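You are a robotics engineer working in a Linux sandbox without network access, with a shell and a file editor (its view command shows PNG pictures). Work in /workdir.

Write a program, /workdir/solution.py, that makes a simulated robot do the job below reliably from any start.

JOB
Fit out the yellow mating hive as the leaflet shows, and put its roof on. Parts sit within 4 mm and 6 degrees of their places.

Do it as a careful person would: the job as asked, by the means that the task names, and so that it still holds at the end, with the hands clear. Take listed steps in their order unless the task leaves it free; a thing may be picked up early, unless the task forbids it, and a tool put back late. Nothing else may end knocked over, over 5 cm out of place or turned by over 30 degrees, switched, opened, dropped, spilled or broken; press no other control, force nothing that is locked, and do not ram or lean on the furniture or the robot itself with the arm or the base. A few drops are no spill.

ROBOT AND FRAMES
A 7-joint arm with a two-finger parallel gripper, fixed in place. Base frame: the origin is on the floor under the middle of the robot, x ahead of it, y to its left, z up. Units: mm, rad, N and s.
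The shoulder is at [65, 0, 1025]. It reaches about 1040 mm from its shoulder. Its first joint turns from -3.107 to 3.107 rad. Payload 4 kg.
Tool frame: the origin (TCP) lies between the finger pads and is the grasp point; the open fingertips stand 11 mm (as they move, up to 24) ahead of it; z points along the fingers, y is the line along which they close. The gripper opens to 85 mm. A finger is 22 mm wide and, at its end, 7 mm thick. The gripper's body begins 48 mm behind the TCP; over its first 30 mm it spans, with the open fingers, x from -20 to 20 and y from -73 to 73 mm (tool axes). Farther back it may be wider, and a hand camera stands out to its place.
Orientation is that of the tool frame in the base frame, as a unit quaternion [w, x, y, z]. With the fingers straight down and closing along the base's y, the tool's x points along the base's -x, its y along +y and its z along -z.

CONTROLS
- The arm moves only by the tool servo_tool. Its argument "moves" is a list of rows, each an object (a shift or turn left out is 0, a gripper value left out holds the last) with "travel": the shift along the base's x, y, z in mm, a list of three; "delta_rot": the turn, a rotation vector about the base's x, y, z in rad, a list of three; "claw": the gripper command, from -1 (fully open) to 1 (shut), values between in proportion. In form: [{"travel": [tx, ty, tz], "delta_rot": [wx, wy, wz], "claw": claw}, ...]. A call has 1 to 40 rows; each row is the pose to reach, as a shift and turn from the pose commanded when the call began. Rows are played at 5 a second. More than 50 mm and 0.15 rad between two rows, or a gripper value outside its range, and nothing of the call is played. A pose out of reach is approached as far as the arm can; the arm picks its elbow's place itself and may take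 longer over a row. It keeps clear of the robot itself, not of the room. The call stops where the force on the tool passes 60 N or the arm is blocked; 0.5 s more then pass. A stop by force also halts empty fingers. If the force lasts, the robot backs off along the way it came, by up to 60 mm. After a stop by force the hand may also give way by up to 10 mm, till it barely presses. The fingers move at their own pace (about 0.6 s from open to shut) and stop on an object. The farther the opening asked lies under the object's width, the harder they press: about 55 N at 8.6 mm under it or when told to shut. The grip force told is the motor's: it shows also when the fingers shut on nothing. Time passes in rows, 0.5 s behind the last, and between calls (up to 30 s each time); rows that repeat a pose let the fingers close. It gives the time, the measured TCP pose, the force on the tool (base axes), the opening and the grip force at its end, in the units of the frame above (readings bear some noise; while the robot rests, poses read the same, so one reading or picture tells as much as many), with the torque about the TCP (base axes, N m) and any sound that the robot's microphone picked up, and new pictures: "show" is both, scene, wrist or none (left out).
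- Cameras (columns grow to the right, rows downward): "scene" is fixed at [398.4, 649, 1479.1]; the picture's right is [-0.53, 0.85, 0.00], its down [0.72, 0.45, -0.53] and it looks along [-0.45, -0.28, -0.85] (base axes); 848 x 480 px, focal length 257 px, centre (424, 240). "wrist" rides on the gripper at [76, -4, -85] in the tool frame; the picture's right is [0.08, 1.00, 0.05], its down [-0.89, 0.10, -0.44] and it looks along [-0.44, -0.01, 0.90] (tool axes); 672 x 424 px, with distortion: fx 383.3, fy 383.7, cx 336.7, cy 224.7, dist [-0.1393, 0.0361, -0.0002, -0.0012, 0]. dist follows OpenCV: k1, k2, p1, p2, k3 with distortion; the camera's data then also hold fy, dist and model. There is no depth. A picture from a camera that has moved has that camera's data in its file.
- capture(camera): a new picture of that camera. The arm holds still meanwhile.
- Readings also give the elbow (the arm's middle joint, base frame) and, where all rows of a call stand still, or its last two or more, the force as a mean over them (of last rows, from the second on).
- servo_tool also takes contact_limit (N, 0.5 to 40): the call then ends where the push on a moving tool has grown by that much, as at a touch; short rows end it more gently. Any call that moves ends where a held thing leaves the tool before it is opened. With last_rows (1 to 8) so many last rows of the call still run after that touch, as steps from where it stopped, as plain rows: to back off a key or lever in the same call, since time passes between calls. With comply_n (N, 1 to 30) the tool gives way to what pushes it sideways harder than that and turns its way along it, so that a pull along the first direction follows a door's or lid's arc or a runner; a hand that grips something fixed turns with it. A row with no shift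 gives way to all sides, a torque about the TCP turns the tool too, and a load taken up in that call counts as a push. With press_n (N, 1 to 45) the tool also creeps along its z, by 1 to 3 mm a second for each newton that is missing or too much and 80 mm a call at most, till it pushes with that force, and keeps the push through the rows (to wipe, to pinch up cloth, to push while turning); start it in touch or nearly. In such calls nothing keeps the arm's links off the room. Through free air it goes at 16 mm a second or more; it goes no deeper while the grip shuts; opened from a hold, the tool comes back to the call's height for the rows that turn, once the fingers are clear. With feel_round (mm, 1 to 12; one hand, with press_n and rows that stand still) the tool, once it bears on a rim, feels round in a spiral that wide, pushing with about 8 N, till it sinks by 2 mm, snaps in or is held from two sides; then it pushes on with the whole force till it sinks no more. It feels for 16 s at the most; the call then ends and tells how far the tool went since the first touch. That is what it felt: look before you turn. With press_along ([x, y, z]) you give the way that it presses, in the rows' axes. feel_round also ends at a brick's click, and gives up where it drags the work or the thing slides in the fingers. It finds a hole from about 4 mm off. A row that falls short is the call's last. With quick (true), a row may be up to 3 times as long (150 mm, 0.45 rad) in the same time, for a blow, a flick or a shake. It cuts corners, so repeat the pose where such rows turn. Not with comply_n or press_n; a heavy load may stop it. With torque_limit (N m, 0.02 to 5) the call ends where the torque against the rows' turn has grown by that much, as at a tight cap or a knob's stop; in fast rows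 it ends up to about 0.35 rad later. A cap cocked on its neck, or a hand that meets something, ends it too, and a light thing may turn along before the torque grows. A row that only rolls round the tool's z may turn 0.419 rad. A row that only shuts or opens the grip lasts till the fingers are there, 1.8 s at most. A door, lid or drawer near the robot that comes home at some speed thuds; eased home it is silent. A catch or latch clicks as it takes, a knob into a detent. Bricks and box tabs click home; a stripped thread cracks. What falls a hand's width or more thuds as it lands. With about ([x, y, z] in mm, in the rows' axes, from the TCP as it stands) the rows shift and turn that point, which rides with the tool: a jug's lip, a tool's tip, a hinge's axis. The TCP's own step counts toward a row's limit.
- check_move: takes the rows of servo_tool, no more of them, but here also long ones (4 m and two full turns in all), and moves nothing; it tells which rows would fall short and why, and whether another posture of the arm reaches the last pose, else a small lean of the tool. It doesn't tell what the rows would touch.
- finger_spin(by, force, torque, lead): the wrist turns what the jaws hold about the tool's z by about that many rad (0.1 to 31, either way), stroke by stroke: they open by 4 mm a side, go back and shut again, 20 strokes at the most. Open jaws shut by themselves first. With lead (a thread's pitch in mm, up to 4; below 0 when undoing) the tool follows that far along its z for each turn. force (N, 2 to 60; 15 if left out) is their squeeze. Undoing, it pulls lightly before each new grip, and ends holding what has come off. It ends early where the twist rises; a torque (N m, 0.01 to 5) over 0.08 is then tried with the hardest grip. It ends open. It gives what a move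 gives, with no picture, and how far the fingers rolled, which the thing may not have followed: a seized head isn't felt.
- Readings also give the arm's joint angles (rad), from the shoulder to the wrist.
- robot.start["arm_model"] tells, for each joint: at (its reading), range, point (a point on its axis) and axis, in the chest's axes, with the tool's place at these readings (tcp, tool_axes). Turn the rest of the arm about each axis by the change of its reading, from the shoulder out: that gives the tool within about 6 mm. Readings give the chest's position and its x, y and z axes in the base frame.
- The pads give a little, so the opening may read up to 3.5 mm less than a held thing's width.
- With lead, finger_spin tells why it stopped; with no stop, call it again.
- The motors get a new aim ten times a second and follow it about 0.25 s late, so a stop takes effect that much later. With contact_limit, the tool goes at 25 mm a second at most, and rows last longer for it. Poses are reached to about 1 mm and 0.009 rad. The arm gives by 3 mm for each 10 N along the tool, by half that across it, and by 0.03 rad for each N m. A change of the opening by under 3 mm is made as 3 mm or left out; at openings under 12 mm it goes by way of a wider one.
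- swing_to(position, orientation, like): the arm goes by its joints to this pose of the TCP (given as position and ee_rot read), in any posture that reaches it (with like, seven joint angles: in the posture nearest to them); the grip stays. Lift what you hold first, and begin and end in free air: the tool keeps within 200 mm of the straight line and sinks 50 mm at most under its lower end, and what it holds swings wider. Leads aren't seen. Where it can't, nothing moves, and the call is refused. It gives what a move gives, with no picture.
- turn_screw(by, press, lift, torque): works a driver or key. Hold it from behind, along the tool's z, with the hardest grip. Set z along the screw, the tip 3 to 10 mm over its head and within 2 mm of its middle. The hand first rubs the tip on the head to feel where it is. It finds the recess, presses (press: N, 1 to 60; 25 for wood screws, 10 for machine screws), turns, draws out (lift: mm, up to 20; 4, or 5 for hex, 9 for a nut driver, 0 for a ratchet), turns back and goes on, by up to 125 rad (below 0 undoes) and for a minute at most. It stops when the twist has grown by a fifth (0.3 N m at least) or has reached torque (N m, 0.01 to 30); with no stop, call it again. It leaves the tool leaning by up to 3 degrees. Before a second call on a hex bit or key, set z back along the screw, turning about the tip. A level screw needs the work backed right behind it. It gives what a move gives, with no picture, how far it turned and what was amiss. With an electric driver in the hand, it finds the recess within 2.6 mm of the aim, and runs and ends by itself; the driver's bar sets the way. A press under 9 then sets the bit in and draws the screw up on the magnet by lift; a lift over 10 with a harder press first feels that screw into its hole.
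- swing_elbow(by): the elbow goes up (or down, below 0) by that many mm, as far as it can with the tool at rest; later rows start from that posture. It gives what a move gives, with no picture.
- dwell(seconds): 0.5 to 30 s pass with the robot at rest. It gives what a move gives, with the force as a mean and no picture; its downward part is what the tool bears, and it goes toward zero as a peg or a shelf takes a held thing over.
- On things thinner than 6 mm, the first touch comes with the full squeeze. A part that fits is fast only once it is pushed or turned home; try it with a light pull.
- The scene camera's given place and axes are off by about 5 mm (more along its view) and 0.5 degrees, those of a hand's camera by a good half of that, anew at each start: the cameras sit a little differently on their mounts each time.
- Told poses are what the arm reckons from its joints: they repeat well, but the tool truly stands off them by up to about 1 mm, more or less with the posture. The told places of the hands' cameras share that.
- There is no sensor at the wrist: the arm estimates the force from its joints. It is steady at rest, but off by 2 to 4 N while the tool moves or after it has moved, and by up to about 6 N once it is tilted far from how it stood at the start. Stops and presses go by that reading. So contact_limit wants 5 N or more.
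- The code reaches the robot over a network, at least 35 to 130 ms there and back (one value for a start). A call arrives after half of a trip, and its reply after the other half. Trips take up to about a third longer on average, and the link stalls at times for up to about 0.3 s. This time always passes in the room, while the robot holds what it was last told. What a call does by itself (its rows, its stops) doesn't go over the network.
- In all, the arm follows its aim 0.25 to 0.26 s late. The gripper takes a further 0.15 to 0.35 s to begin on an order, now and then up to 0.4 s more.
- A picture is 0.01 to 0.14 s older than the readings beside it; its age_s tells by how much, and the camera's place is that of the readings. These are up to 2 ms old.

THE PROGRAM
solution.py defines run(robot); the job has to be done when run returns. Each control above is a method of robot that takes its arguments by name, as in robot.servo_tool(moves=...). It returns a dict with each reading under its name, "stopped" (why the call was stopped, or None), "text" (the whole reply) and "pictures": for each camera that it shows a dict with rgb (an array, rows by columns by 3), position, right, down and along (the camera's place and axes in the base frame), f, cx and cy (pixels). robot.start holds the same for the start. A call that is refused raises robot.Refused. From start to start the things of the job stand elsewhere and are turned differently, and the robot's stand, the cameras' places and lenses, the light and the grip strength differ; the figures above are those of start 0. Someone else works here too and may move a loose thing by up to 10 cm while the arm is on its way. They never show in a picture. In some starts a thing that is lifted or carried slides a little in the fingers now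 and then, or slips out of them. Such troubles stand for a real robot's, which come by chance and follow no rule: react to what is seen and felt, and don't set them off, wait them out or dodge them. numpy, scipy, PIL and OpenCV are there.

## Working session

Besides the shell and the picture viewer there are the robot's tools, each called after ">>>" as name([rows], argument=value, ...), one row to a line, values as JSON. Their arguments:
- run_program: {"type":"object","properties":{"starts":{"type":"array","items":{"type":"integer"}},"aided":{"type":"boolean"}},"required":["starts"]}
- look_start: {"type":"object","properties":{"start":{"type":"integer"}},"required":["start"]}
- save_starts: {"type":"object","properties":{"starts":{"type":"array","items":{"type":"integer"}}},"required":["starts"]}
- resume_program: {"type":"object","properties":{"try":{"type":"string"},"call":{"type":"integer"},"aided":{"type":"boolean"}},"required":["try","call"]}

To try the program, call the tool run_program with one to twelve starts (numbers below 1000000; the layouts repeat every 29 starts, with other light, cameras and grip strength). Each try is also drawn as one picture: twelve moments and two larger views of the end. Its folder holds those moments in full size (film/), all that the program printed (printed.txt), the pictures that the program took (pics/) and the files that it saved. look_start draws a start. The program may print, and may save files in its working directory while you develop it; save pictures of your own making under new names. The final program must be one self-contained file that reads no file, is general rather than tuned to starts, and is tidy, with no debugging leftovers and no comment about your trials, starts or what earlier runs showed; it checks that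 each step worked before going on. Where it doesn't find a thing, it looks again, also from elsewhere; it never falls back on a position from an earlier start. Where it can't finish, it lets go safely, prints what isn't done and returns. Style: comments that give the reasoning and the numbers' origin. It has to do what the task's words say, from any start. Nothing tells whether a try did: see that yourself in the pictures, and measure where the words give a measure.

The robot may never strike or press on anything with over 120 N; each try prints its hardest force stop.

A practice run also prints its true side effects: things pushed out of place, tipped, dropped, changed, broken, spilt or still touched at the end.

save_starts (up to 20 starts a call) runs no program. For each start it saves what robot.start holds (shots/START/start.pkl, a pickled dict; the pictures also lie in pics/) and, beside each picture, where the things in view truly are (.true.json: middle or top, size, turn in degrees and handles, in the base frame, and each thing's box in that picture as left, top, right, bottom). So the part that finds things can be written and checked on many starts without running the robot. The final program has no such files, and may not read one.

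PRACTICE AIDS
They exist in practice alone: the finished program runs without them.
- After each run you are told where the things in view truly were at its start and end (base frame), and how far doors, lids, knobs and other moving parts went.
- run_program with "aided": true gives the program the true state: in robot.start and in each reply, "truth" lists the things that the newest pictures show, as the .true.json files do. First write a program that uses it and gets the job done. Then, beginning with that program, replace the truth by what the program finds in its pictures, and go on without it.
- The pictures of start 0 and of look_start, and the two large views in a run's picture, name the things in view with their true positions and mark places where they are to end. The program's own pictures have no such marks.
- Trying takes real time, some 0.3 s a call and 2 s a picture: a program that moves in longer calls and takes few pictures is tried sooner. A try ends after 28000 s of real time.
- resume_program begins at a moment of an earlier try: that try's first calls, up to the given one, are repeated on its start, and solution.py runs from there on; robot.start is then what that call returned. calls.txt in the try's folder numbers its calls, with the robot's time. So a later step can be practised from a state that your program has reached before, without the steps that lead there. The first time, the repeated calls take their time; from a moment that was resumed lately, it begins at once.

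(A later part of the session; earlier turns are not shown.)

```bash
cd /workdir && ls && wc -l src/*.py dev/*.py && cat src/a_head.py src/b_shapes.py
```

```text
dev
pics
runs
shots
solution.py
src
start0
v
   80 src/a_head.py
  179 src/b_shapes.py
  172 src/c_sight.py
  210 src/d_scene.py
  152 src/e_arm.py
  113 src/f_plan.py
   37 dev/base.py
   20 dev/common.py
   94 dev/dims.py
   17 dev/hand.py
   54 dev/lib.py
   18 dev/p1.py
   28 dev/t1.py
    9 dev/t10.py
   12 dev/t11.py
   38 dev/t2.py
   53 dev/t3.py
   26 dev/t4.py
   10 dev/t5.py
   21 dev/t6.py
   12 dev/t7.py
    7 dev/t8.py
   16 dev/t9.py
   36 dev/tri.py
   74 dev/vis0.py
 1488 total
"""Fits out the mating hive in the leaflet's order: queen excluder, feeder, three frames,
entrance slide, crown board, roof.

Every thing is known as a union of boxes, and is located by fitting the edges of that shape to
the pictures. The same fits calibrate the cameras. Grips are chosen by checking candidates
against a model of the arm and the hand. Units are mm, rad, N and s; a pose is a 4 x 4 matrix.
"""
import copy
import functools
import itertools
from collections import namedtuple

import cv2
import numpy as np
from scipy.spatial.transform import Rotation

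X, Y, Z = np.eye(3)


# ------------------------------------------------------------------------------------ poses

def unit(v):
    return v / np.maximum(np.linalg.norm(v, axis=-1, keepdims=True), 1e-9)


def wrap(angle):
    return (angle + np.pi) % (2 * np.pi) - np.pi


def pose(place=(0, 0, 0), axes=np.eye(3)):
    T = np.eye(4)
    T[:3, :3], T[:3, 3] = axes, place
    return T


def turn(vector, about=(0, 0, 0)):
    """The pose that turns by a rotation vector about a point."""
    R = cv2.Rodrigues(np.asarray(vector, float))[0]
    return pose(about - R @ about, R)


def swing(a, b):
    """The least rotation vector that takes the direction a to the direction b."""
    return unit(np.cross(a, b)) * np.arccos(np.clip(unit(a) @ unit(b), -1, 1))


def inverse(T):
    return pose(-T[:3, :3].T @ T[:3, 3], T[:3, :3].T)


def apply(T, points):
    return np.asarray(points, float) @ T[:3, :3].T + T[:3, 3]


def difference(A, B):
    """Shift and rotation vector, in base axes, that lead from pose A to pose B."""
    return B[:3, 3] - A[:3, 3], Rotation.from_matrix(B[:3, :3] @ A[:3, :3].T).as_rotvec()


def moved(T, shift=(0, 0, 0), rotation=(0, 0, 0)):
    return pose(T[:3, 3] + shift, turn(rotation)[:3, :3] @ T[:3, :3])


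def standing(place, yaw):
    return moved(pose(place), rotation=yaw * Z)


def yaw_of(T):
    return np.arctan2(T[1, 0], T[0, 0])


def level(angle):
    return np.array([np.cos(angle), np.sin(angle), 0])


def square(axes):
    """The nearest true rotation: the robot tells axes rounded to four places."""
    U, _, V = np.linalg.svd(axes)
    return U @ V


# ----------------------------------------------------------------------------------- shapes

class Shape:
    """A union of boxes, each given as (x span, y span, z span[, material])."""

    def __init__(self, boxes):
        spans = np.sort(np.array([box[:3] for box in boxes], float), axis=2)
        self.lo, self.hi = spans[..., 0], spans[..., 1]
        self.material = np.array([box[3] if len(box) > 3 else 0 for box in boxes])
        self.corners = np.array([c for box in spans for c in itertools.product(*box)])
        self.middle = (self.lo.min(0) + self.hi.max(0)) / 2
        self.radius = np.linalg.norm(self.corners - self.middle, axis=1).max()

    def hides(self, eye, points):
        """Which of the points lie behind the shape, seen from the eye."""
        rays = points - eye
        rays = np.where(abs(rays) < 1e-9, 1e-9, rays)[:, None]
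        a, b = (self.lo - eye) / rays, (self.hi - eye) / rays
        enter, leave = np.minimum(a, b).max(2), np.maximum(a, b).min(2)
        return ((0 < enter) & (enter < np.minimum(leave, 1))).any(1)


class Model(Shape):
    """A shape with points, some 5 mm apart, on those edges that can show in a picture."""

    def __init__(self, boxes):
        super().__init__(boxes)
        samples = {}
        for (lo, hi), a, i, j in itertools.product(zip(self.lo, self.hi), range(3), (0, 1), (0, 1)):
            along, u, v = np.roll(np.eye(3), -a, axis=0)
            start = lo + (hi - lo) * (i * u + j * v)
            u, v = u * (2 * i - 1), v * (2 * j - 1)
            quarters = np.array([-u - v, u - v, u + v, v - u])
            count = int((hi[a] - lo[a]) / 5) + 1
            for step in (np.arange(count) + 0.5) / count:
                point = start + step * (hi - lo) * along
                probes = (point + 0.05 * quarters)[:, None]
                inside = ((probes > self.lo) & (probes < self.hi)).all(2)
                filled = inside.any(1)
                flush = filled.sum() == 2 and np.ptp(self.material[inside.argmax(1)][filled]) == 0
                if not (flush or filled.all()):
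                    samples[tuple(point.round(1))] = (
                        point, along, u, v, unit(quarters[~filled].sum(0)), filled.sum() == 1)
        # u and v are the normals of the two faces that meet at the edge.
        self.points, self.along, self.u, self.v, self.out, self.convex = map(
            np.array, zip(*samples.values()))
        self.points -= 0.2 * self.out * self.convex[:, None]     # outer edges are a little blunt

    def scaled(self, size):
        twin = copy.copy(self)
        for name in ('lo', 'hi', 'corners', 'middle', 'radius', 'points'):
            setattr(twin, name, getattr(self, name) * size)
        return twin


class Thing:
    """A shape at a pose."""

    def __init__(self, kind, shape, T):
        self.kind, self.shape, self.T = kind, shape, T

    def at(self, T):
        return Thing(self.kind, self.shape, T)

    @property
    def middle(self):
        return apply(self.T, self.shape.middle)

    @property
    def heights(self):
        return apply(self.T, self.shape.corners)[:, 2]

    def hides(self, eye, points):
        back = inverse(self.T)
        return self.shape.hides(apply(back, eye), apply(back, points))

    def gap(self, other):
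        """A lower bound of the distance to another thing, by separating axes; below 0 they overlap."""
        a, b = self.shape, other.shape
        rough = np.linalg.norm(self.middle - other.middle) - a.radius - b.radius
        if rough > 40:
            return rough
        T = inverse(self.T) @ other.T
        axes = np.vstack([np.eye(3), T[:3, :3].T, np.cross(np.eye(3)[:, None], T[:3, :3].T).reshape(9, 3)])
        axes = unit(axes[np.linalg.norm(axes, axis=1) > 1e-3]).T
        apart = abs(((a.lo + a.hi) / 2 @ axes)[:, None] - apply(T, (b.lo + b.hi) / 2) @ axes)
        reach = ((a.hi - a.lo) @ abs(axes))[:, None] + (b.hi - b.lo) @ abs(T[:3, :3].T @ axes)
        return (apart - reach / 2).max(2).min()


def span(half, middle=0):
    return middle - half, middle + half


# The kit's measures were taken from close pictures, and are given for its largest size. All of
# it comes at one common size between 0.92 and 1, which the program measures. Each origin lies
# in the middle of the thing's underside. The hive's x points to the feeder's end, and its
# entrance is on the side of -y.
RIM, LEDGE, NOTCH, FLOOR = 116, 110, 100, 10          # heights in the hive
NOTCHES, GROOVE, ENTRANCE = (-80, -40, 0), 28, -40    # places along the hive
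WALL, GUIDE_GAP, GUIDE_TOP = 69.6, 4.6, 45            # the outer wall and the slide's guides
SLOT_FLOOR, SLOT_TOP, SHORT_SLOT = 6, 28, -70         # the slotted block
SIDES = (-1, 1)


def hive_boxes():
    boxes = [(span(112), span(WALL), (0, FLOOR)),
             (span(40, ENTRANCE), (-WALL, -WALL - 30), (0, FLOOR))]
    ends = [-100] + [x + s * 12 for x in NOTCHES for s in SIDES] + [100]
    lip = -WALL - GUIDE_GAP
    for s in SIDES:
        lining = (s * 57.5, s * 65.5)
        boxes += [((s * 108, s * 112), span(WALL), (FLOOR, RIM)),
                  (span(108), (s * 65.5, s * WALL), (FLOOR, RIM)),
                  ((s * 100, s * 108), span(65.5), (FLOOR, LEDGE), 1),
                  (span(100), lining, (FLOOR, NOTCH), 1),
                  (span(2.4, ENTRANCE + s * 25.8), (-WALL, lip), (FLOOR, GUIDE_TOP), 2),
                  (span(5.1, ENTRANCE + s * 23.1), (lip, lip - 3.3), (FLOOR, GUIDE_TOP), 2)]
        boxes += [(ends[i:i + 2], lining, (NOTCH, LEDGE), 1) for i in (0, 2, 4, 6)]
        boxes += [(span(2.5, GROOVE + k * 5), (s * 51.5, s * 57.5), (FLOOR, 92), 2) for k in SIDES]
    return boxes


def stand_boxes():
    boxes = [(span(85), span(69.5), (0, 8))]
    for s in SIDES:
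        rail = (s * 57.5, s * 69.5)
        boxes += [(span(7, k * 78), rail, (8, 86)) for k in SIDES] + [(span(85), rail, (86, 99))]
        boxes += [(x, rail, (99, 104)) for x in ((-85, -68), (-42, -13), (13, 42), (68, 85))]
    return boxes


MODELS = {
    'hive': Model(hive_boxes()),
    'stand': Model(stand_boxes()),
    'block': Model([(span(40), span(105), (0, SLOT_FLOOR))]
                   + [(span(6.2, s * 7.95), (-19.5, 104.5), (SLOT_FLOOR, SLOT_TOP)) for s in SIDES]
                   + [(span(30), span(6.2, SHORT_SLOT + s * 7.95), (SLOT_FLOOR, SLOT_TOP))
                      for s in SIDES]),
    'excluder': Model([(span(1.5), span(56), (0, 97))]),
    'feeder': Model([(span(29), span(55), (0, 27)), (span(26), span(6), (27, 91.7))]
                    + [(span(1.5, s * 27.5), span(55), (27, 70)) for s in SIDES]
                    + [(span(26), span(1.5, s * 53.5), (27, 70)) for s in SIDES]),
    'frame': Model([(span(11), span(64.5), (78, 88)), (span(8), span(53), (0, 5)),
                    (span(1), span(47), (5, 78), 1)]
                   + [(span(8), span(3, s * 50), (5, 78)) for s in SIDES]),
    'slide': Model([(span(22), span(1.5), (0, 84)), (span(8), (-18.5, -1.5), (68, 84))]),
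    'crown board': Model([(span(106.5), span(64), (0, 4.8)), (span(39.7), span(8), (4.8, 18.8), 1)]),
    'roof': Model([(span(119), span(76.5), (0, 34)), (span(121.7), span(79.2), (34, 35)),
                   (span(60), span(11), (35, 52.5))]),
}

PAD, PAD_THICK, PAD_LONG, WIDEST = 11, 7, 38, 85      # a finger pad (half width), the opening


def tip_ahead(opening):
    """How far the fingertips stand ahead of the TCP: they swing on 57 mm links, from the given
    11 mm when open to 24 mm when shut."""
    return min(24.0, np.sqrt(57 ** 2 - (opening / 2 - 5) ** 2) - 32)


@functools.lru_cache(None)
def hand_shape(opening, lens, pads=True):
    """The hand in the tool's frame: given measures, and beyond them what the scene camera shows."""
    tip, half = tip_ahead(opening), opening / 2
    boxes = [(span(20), span(max(half + 31, 66)), (-92, tip - 62)),       # finger links
             (span(39), span(44), (-125, -78)), (span(46), span(46), (-350, -125)),
             ((-64, -39), span(18), (-130, -80)),                          # plug
             (span(48), (46, 84), (-200, -130)),                           # sensor housing
             ((39, lens[0] + 26), span(17, lens[1]), (-135, lens[2] - 12)),
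             (span(20, lens[0]), span(17, lens[1]), (lens[2] - 12, lens[2] + 7))]   # camera
    for s in SIDES:
        boxes.append((span(20), (s * max(half - 15, 0), s * (half + 34)), (tip - 62, tip - PAD_LONG)))
        if pads:
            boxes += [(span(PAD), (s * half, s * (half + PAD_THICK)), (tip - 19, tip)),
                      (span(PAD), (s * half, s * (half + 11)), (tip - PAD_LONG, tip - 19))]
    return Shape(boxes)
```

```bash
cd /workdir && cat src/c_sight.py src/d_scene.py
```

```text
# ---------------------------------------------------------------- fitting shapes to pictures

# Two colour ratios (as logarithms) that mark a strongly coloured part, and the least they reach.
HUES = {'excluder': (((-1, 1, 0), (0, 1, -1)), 0.08), 'slide': (((1, -1, 0), (1, 0, -1)), 0.3)}


class View:
    """A picture of the hand's camera, with the hand and the things that may hide something."""

    def __init__(self, picture, hand, things):
        self.hand, self.things = hand, things
        axes = square(np.column_stack([picture['right'], picture['down'], picture['along']]))
        self.T = self.told = pose(picture['position'], axes)
        self.focus = np.array([picture['f'], picture.get('fy', picture['f'])])
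        self.centre = np.array([picture['cx'], picture['cy']]) - 0.5    # to pixel middles
        self.distortion = picture.get('dist', np.zeros(5))
        # In logarithms an edge has the same contrast in light and shade.
        self.image = cv2.GaussianBlur(np.log(np.float32(picture['rgb']) + 25), (0, 0), 0.6)

    def project(self, points):
        p = apply(inverse(self.T), points)
        x, y = np.moveaxis(p[..., :2] / np.maximum(p[..., 2:], 1), -1, 0)
        k1, k2, p1, p2, k3 = self.distortion
        r = np.minimum(x * x + y * y, 3.5)       # the polynomial holds only within the picture
        k = 1 + r * (k1 + r * (k2 + r * k3)) + 2 * np.clip(p1 * y + p2 * x, -0.02, 0.02)
        return np.stack([x * k + p2 * r, y * k + p1 * r], -1) * self.focus + self.centre

    def sees(self, points, things):
        pixels = self.project(points)
        seen = ((pixels > 4) & (pixels < np.array(self.image.shape[1::-1]) - 5)).all(1)
        seen &= (points - self.T[:3, 3]) @ self.T[:3, 2] > 20
        for thing in things:
            if seen.any():
                seen[seen] = ~thing.hides(self.T[:3, 3], points[seen])
        return seen

    def colours(self, pixels):
        return cv2.remap(self.image, np.float32(pixels), None, cv2.INTER_CUBIC,
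                         borderMode=cv2.BORDER_REPLICATE)


class Outline:
    """Those edge points of a thing that show in a view, and what the picture holds across them."""

    def __init__(self, view, thing):
        self.view, self.thing = view, thing
        shape = thing.shape
        others = [other for other in view.hand + view.things if other is not thing]
        self.seen = view.sees(apply(thing.T, shape.points + 0.6 * shape.out), [thing] + others)
        rays = apply(inverse(thing.T), view.T[:3, 3]) - shape.points
        silhouette = shape.convex & ((rays * shape.u).sum(1) * (rays * shape.v).sum(1) < 0)
        self.weight = np.where(silhouette, 1, 0.5)[self.seen]     # creases show by shading only
        if thing.kind in HUES:
            beyond = shape.points + 0.6 * shape.out - 0.5 * rays
            self.contour = (silhouette & ~shape.hides(shape.points[0] + rays[0], beyond))[self.seen]
            self.weight *= np.where(self.contour, 1, 0.5)

    def project(self):
        """Brings the pixels up to date, and the gain: pixels across the edge for 1 mm of shift."""
        shape, T = self.thing.shape, self.thing.T
        self.points = apply(T, shape.points[self.seen])
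        self.pixels = self.view.project(self.points)
        slopes = (self.view.project(self.points[:, None] + 0.1 * np.eye(3)) - self.pixels[:, None]) * 10
        self.tangent = unit(np.einsum('ni,nij->nj', shape.along[self.seen] @ T[:3, :3].T, slopes))
        self.normal = self.tangent[:, ::-1] * (-1, 1)
        self.gain = np.einsum('nij,nj->ni', slopes, self.normal)
        return self

    def leverage(self, frame):
        """Pixels across the edge for a shift along, and a turn about, each axis of a frame."""
        torque = np.cross(self.points - frame[:3, 3], self.gain)
        return np.hstack([self.gain @ frame[:3, :3], torque @ frame[:3, :3]])

    def peaks(self, reach):
        """In half pixels from -reach to reach across each edge point: how clear an edge the
        picture has there (0 to 1), and its exact offset."""
        steps = np.arange(-reach - 2, reach + 2.1, 0.5)
        across = self.pixels[:, None] + steps[:, None] * self.normal[:, None]
        colours = sum(self.view.colours(across + s * self.tangent[:, None]) for s in (-1.5, 0, 1.5)) / 3
        change = np.linalg.norm(colours[:, 4:-2] - colours[:, 2:-4], axis=2)
        a, b, c = change[:, :-2], change[:, 1:-1], change[:, 2:]
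        # Grain and wood texture stay under 0.05 a pixel; real edges lie at 0.1 to 0.6.
        clear = ((b > a) & (b >= c)) * b ** 2 / (b ** 2 + 0.08 ** 2)
        if self.thing.kind in HUES:
            # The part's colour has to end at its contour, and to go on across its other edges.
            ratios, least = HUES[self.thing.kind]
            hue = (colours @ np.float32(ratios).T).min(2)
            outward = (self.thing.shape.out[self.seen] @ self.thing.T[:3, :3].T * self.gain).sum(1) > 0
            inner, outer = np.where(outward[:, None], (hue[:, :-8], hue[:, 8:]), (hue[:, 8:], hue[:, :-8]))
            fall = (inner - outer) / np.maximum(inner, 0.3)
            clear *= (inner > least) * np.clip(np.where(self.contour[:, None], 4 * fall, 2 - 3 * abs(fall)), 0, 1)
        return clear, steps[4:-4] + np.clip(0.25 * (a - c) / np.minimum(a - 2 * b + c, -1e-9), -0.5, 0.5)

    def match(self, reach):
        """For each edge point the weight and the offset of the likeliest edge in the picture."""
        clear, offset = self.project().peaks(reach)
        best = np.arange(len(clear)), (clear * np.exp(-1.4 * (offset / reach) ** 2)).argmax(1)
        return clear[best] * self.weight, offset[best]


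def outlines(views, thing):
    return [line for line in (Outline(view, thing) for view in views) if len(line.weight) > 5]


def nudged(T, frame, step):
    """The pose after a shift and a turn (six numbers) in the axes of a frame."""
    return frame @ moved(pose(), step[:3], step[3:]) @ inverse(frame) @ T


def robust_step(A, offset, weight, gone, spread, reach):
    """Least squares that discount stray edges. The unknowns have gone that far from their first
    guess, and are expected within spread of it."""
    step = np.zeros(len(spread))
    for _ in range(5):
        trust = weight / (1 + (4 * (offset - A @ step) / reach) ** 2) ** 2
        step = np.linalg.solve(A.T * trust @ A + np.diag(spread ** -2.0),
                               A.T @ (trust * offset) - gone / spread ** 2)
    return step


def search(lines, frame, spread):
    """The step within spread that lays most edge points on edges. A random search that narrows
    down, as least squares alone would settle on a neighbouring parallel edge."""
    A = np.vstack([line.project().leverage(frame) for line in lines]) * spread
    travel = np.sqrt((A ** 2).sum(1).mean())
    reach = int(min(2.2 * travel, 70)) + 3
    clear = np.vstack([line.peaks(reach)[0] * line.weight[:, None] for line in lines])
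    random = np.random.default_rng(0)
    some = random.permutation(len(A))[:300]
    A, clear = np.float32(2 * A[some]), np.float32(clear[some])
    starts = np.arange(len(A)) * clear.shape[1]
    steps = np.vstack([np.zeros(6), random.uniform(-1, 1, (2000, 6))])
    for width in 0.3 * 0.6 ** np.arange(6):
        blurred = cv2.GaussianBlur(clear, (0, 1), max(1.6, 0.8 * width * travel)).ravel()
        columns = np.clip(np.float32(steps) @ A.T + 2 * reach + 0.5, 0, 4 * reach).astype(int)
        best = steps[np.argsort(-blurred[starts + columns].sum(1))[:30]]
        steps = np.vstack([best, np.repeat(best, 25, 0) + width * random.normal(size=(750, 6))])
        steps = np.clip(steps, -1.2, 1.2)
    return best[0] * spread


def support(lines):
    """The share of the edge points that have an edge of the picture within about a pixel. It is
    taken for the worst of the thing's axes, as a shift along some edges leaves those in place."""
    if not lines:
        return 0
    clear, offset = np.hstack([line.match(2) for line in lines])
    found, weight = clear * np.exp(-0.5 * offset ** 2), np.hstack([line.weight for line in lines])
    overall = found.sum() / (weight.sum() + 8)      # a few points alone prove nothing
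    telling = np.vstack([unit(line.gain @ line.thing.T[:3, :3]) ** 2 for line in lines])
    return min(overall, ((found @ telling + 4 * overall) / (weight @ telling + 4)).min())


def fit(thing, views, spread, frame=None):
    """Moves the thing to where the views show it, and gives the support. spread tells how far
    it may be off, along and about the axes of frame (else the base's, at its middle)."""
    frame = pose(thing.middle) if frame is None else frame
    spread = np.array(spread, float)
    lines = outlines(views, thing)
    if not lines:
        return 0
    gone = search(lines, frame, spread)
    thing.T = nudged(thing.T, frame, gone)
    lines = outlines(views, thing)
    for reach in (4, 3, 2) if lines else ():
        weight, offset = np.hstack([line.match(reach) for line in lines])
        A = np.vstack([line.leverage(frame) for line in lines])
        step = robust_step(A, offset, weight, gone, spread / 2, reach)
        thing.T, gone = nudged(thing.T, frame, step), gone + step
    return support(lines)


# --------------------------------------------------------------------------- finding things

CELL, PLAN = 3.0, 1020      # a plan view's cell, and its half width: a little over the arm's reach
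SURE = 0.33                 # the least support at which a fit is believed


def on_table(shift, yaw):
    """The spread of a thing that stands on a level surface."""
    return shift, shift, 1, 0.003, 0.003, yaw


def enlarged(image, factor):
    return cv2.resize(np.float32(image), None, fx=factor, fy=factor)


def from_above(view, height, fineness=1):
    """A view's picture cast on a level plane, and a weight that favours steep sight."""
    ticks = np.arange(-PLAN, PLAN, 8 * CELL) + 3.5 * CELL
    points = np.dstack(np.meshgrid(ticks, ticks, height))
    seen = view.sees(points.reshape(-1, 3), view.hand).reshape(points.shape[:2])
    weight = enlarged(seen, 8) ** 4 * enlarged(unit(points - view.T[:3, 3])[..., 2] ** 6, 8)
    return view.colours(enlarged(view.project(points), 8 * fineness)), weight


def table_height(views):
    """The height at which neighbouring views agree best on the texture."""
    def agreement(height):
        layers = [from_above(view, height) for view in views]
        signs = [np.sign(cv2.GaussianBlur(c[..., 1], (0, 0), 1.2) - cv2.GaussianBlur(c[..., 1], (0, 0), 4))
                 * (weight > 0.01) for c, weight in layers]
        products = np.multiply(signs[1:], signs[:-1])
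        return products.sum() / (abs(products).sum() + 1)

    rough = max(np.arange(600, 900, 15), key=agreement)       # any bench that one stands at
    return float(max(rough + np.arange(-9, 10, 3), key=agreement))


def rectangles(views, size, height, tint, solid):
    """Places and yaws of level rectangles of a size at a height, the likeliest first. They are
    rated by the edges along their four sides, and by standing out in the tint (weights of red,
    green and blue). A solid one also has the tint rising inward across each side."""
    tinted = edges = total = 0
    for view in views:
        colours, weight = from_above(view, height, 2)
        gx, gy = cv2.Sobel(colours, -1, 1, 0) / 8, cv2.Sobel(colours, -1, 0, 1) / 8
        xx, yy, xy = (cv2.transform(g, np.ones((1, 3))) for g in (gx * gx, gy * gy, gx * gy))
        # With doubled angles, edges add up whichever of their sides is the brighter.
        doubled = np.dstack([xx - yy, 2 * xy]) / (xx + yy + 0.12 ** 2)[..., None]
        edges += enlarged(doubled, 0.5) * weight[..., None]
        tinted += enlarged(colours, 0.5) @ np.float32(tint) * weight
        total += weight
    tinted = (tinted - total * tinted.sum() / total.sum()) / (total + 1e-4)
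    layers = cv2.GaussianBlur(np.float32(np.dstack([edges / (total[..., None] + 0.003), tinted])), (0, 0), 1.3)
    a, b = (int(round(side / 2 / CELL)) for side in size)
    best, yaws = np.zeros((2, *total.shape), np.float32)
    for yaw in np.radians(np.arange(0, 180, 5, np.float32)):
        spin = cv2.getRotationMatrix2D((PLAN / CELL, PLAN / CELL), float(np.degrees(yaw)), 1)
        cos, sin, shade = cv2.split(cv2.warpAffine(layers, spin, best.shape))
        across = cos * np.cos(2 * yaw) + sin * np.sin(2 * yaw)
        score = 0
        for axis, half, side in ((1, a, (1, 2 * b + 1)), (0, b, (2 * a + 1, 1))):
            edge = cv2.blur(across if axis else -across, side)
            rise = cv2.blur(cv2.Sobel(shade, -1, axis, 1 - axis), side) * (0.5 if solid else 0)
            score += sum(np.roll(np.sqrt(np.maximum(edge + s * rise, 0)), s * half, axis) for s in SIDES)
        contrast = cv2.blur(shade, (2 * a + 1, 2 * b + 1)) - cv2.blur(shade, (2 * a + 25, 2 * b + 25))
        score = cv2.warpAffine(score ** 2 * np.sqrt(0.003 + np.maximum(contrast, 0)), spin, best.shape,
                               flags=cv2.WARP_INVERSE_MAP | cv2.INTER_LINEAR)
        yaws[score > best], best = yaw, np.maximum(best, score)
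    while best.max() > 0:
        cell = cv2.minMaxLoc(best)[3]
        yield np.array(cell) * CELL - PLAN, yaws[cell[::-1]]
        cv2.circle(best, cell, 6 + min(a, b) // 2, 0, -1)


def laid(kind, rotation):
    """The pose of a model that is turned so and rests at height 0, its middle over the origin."""
    corners = apply(turn(rotation), MODELS[kind].corners)
    return moved(turn(rotation), -(corners.min(0) + corners.max(0) * (1, 1, 0)) / (2, 2, 1))


# How a thing may rest: its pose under the middle of the rectangle that it shows from above, that
# rectangle's size and height, the thing's tint, and whether the rectangle is solid.
GREY, WOOD, RED, GREEN = (-0.6, 0, 1), (0.5, 0.5, 0), (1, -1, 0), (-1, 1.5, -0.5)
RESTS = {
    'roof': [(pose(), (244, 159), 35, (-1, 0.5, 0.5), True)],
    'crown board': [(pose(), (213, 128), 5, WOOD, True)],
    'hive': [(pose(), (214, 129), 113, (0, 0, 0), False)],     # some benches are as yellow
    'frame': [(pose((0, 0, 21)), (22, 129), 109, WOOD, True)],
    'stand': [],
    'feeder': [(pose(), (56, 108), 70, GREY, False)],
    'excluder': [(pose((0, 0, SLOT_FLOOR)), (14, 112), 85, GREEN, True)],
    'block': [(pose(), (80, 210), 6, GREY, True)],
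    'slide': [(laid('slide', 1.32 * X), (44, 82), 10, RED, True),      # on its knob
              (laid('slide', -np.pi / 2 * X), (44, 82), 10, RED, True)],
}
# The excluder leans a little, and the slide may lie on something: spreads in their own axes.
PLAY = {'excluder': (5, 4, 0.7, 0.003, 0.08, 0.05), 'slide': (3, 7, 3, 0.11, 0.04, 0.06)}
ONE_WAY_ROUND = ('hive', 'block', 'slide')
STANDING = ('hive', 'roof', 'crown board', 'feeder', 'stand', 'block')


class Scene:
    """What is known of the bench and the things on it."""

    def __init__(self):
        self.things = []
        self.table = None
        self.size = 0.96
        self.mount_error = pose()      # from the hand camera's told pose to its true one

    def all(self, kind):
        return [thing for thing in self.things if thing.kind == kind]

    def make(self, kind, T):
        return Thing(kind, MODELS[kind].scaled(self.size), T)

    def within(self, thing, place, yaw=0):
        """A pose given in the measures of a thing's model."""
        return thing.T @ standing(self.size * np.array(place), yaw)

    def guesses(self, kind, views):
        """Poses at which a thing may be: by what holds it or what it holds, and by its looks."""
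        if kind == 'stand':
            yield from (self.within(frame, (0, 0, -21)) for frame in self.all('frame'))
        if kind == 'block':
            for plate in self.all('excluder'):
                for s in SIDES:
                    place = self.within(plate, (0, s * 42.5, 0))[:2, 3]
                    yield standing((*place, self.table), yaw_of(plate.T) + (s > 0) * np.pi)
        for rest, size, height, tint, solid in RESTS[kind]:
            found = rectangles(views, self.size * np.array(size), self.table + self.size * height, tint, solid)
            for place, yaw in itertools.islice(found, 6):
                for flip in (0, np.pi)[:1 + (kind in ONE_WAY_ROUND)]:
                    yield standing((*place, self.table), yaw + flip) @ pose(self.size * rest[:3, 3], rest[:3, :3])

    def find(self, kind, views, count=1, sure=SURE):
        """Adds the best supported things of a kind."""
        rated = []
        for T in self.guesses(kind, views):
            thing = self.make(kind, T)
            if any(thing.gap(other) < -14 for other in self.things):
                continue
            rating = fit(thing, views, on_table(25, 0.3) if kind in ('excluder', 'block') else on_table(14, 0.15))
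            if kind in PLAY:
                rating = fit(thing, views, PLAY[kind], thing.T)
            rated.append((rating, thing))
        self.rated = sorted(rated, key=lambda pair: -pair[0])
        for rating, thing in self.rated:
            if rating > sure and len(self.all(kind)) < count and all(thing.gap(o) > 0 for o in self.all(kind)):
                self.things.append(thing)

    def find_leaflet(self, views):
        """The leaflet matters as an obstacle: a white board up to 460 by 350 mm that leans back
        at 54 degrees from its lower edge. It is taken as a flight of steps."""
        steps = Shape([(span(245), (0.72 * z - 35, 190), (z, z + 29)) for z in range(0, 290, 29)])
        for place, yaw in itertools.islice(rectangles(views, (440, 60), self.table, (0, 0, 3), True), 30):
            yaw += np.pi * (level(yaw + np.pi / 2)[:2] @ place < 0)
            leaflet = Thing('leaflet', steps, standing((*place, self.table), yaw))
            facing = level(yaw + np.pi / 2)[:2] @ unit(place) > 0.8 and np.linalg.norm(place) < 900
            if facing and all(leaflet.gap(thing) > -25 for thing in self.things):
                self.things.append(leaflet)
                return

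    def align(self, view):
        """Shifts a view onto the things as they are known, for as long as the mount is not."""
        lines = [line for thing in self.things if thing.kind in STANDING for line in outlines([view], thing)]
        if lines:
            frame = pose(np.vstack([line.project().points for line in lines]).mean(0))
            step = search(lines, frame, np.array([14, 14, 14, 0.015, 0.015, 0.02]))
            view.T = nudged(view.T, frame, -step)

    def calibrate(self, views, reaches):
        """Adjusts together the camera's mount, the bench's height, the kit's size and the places
        of the things that stand on the bench. Each view may be off a little by itself, too."""
        things = list({thing: 0 for view in views for thing in view.things if thing.kind in STANDING})
        first = 8 + 6 * len(views)
        spread = np.array([3] * 3 + [0.006] * 3 + [15, 0.04] + ([0.3] * 3 + [0.0007] * 3) * len(views)
                          + [10, 10, 0.1] * len(things))
        for thing in things:
            thing.T = standing((*thing.T[:2, 3], self.table), yaw_of(thing.T))
        for reach in reaches:
            gone = np.zeros(len(spread))
            gone[:6] = np.hstack(difference(pose(), self.mount_error))
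            blocks, matches = [], []
            for v, view in enumerate(views):
                own = slice(8 + 6 * v, 14 + 6 * v)
                gone[own] = np.hstack(difference(pose(), inverse(view.told @ self.mount_error) @ view.T))
                for t, thing in enumerate(things):
                    for line in outlines([view], thing) if thing in view.things else ():
                        matches.append(line.match(reach))
                        A = np.zeros((len(line.weight), len(spread)))
                        A[:, :6] = A[:, own] = -line.leverage(view.T)
                        A[:, 6] = line.gain[:, 2]
                        A[:, 7] = (line.gain * (line.points - thing.T[:3, 3])).sum(1) / self.size
                        A[:, first + 3 * t:first + 3 * t + 3] = line.leverage(thing.T)[:, (0, 1, 5)]
                        blocks.append(A)
            weight, offset = np.hstack(matches)
            step = robust_step(np.vstack(blocks), offset, weight, gone, spread, reach)
            self.mount_error = nudged(self.mount_error, self.mount_error, step[:6])
            self.table, self.size = self.table + step[6], self.size + step[7]
            for view, own in zip(views, step[8:first].reshape(-1, 6)):
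                view.T = nudged(view.T, view.T, step[:6] + own)
            for thing, (x, y, yaw) in zip(things, step[first:].reshape(-1, 3)):
                thing.T = thing.T @ standing((x, y, 0), yaw)
            for thing in {*things, *self.things}:
                thing.T = moved(thing.T, step[6] * Z)
                if thing.kind in MODELS:
                    thing.shape = MODELS[thing.kind].scaled(self.size)
```

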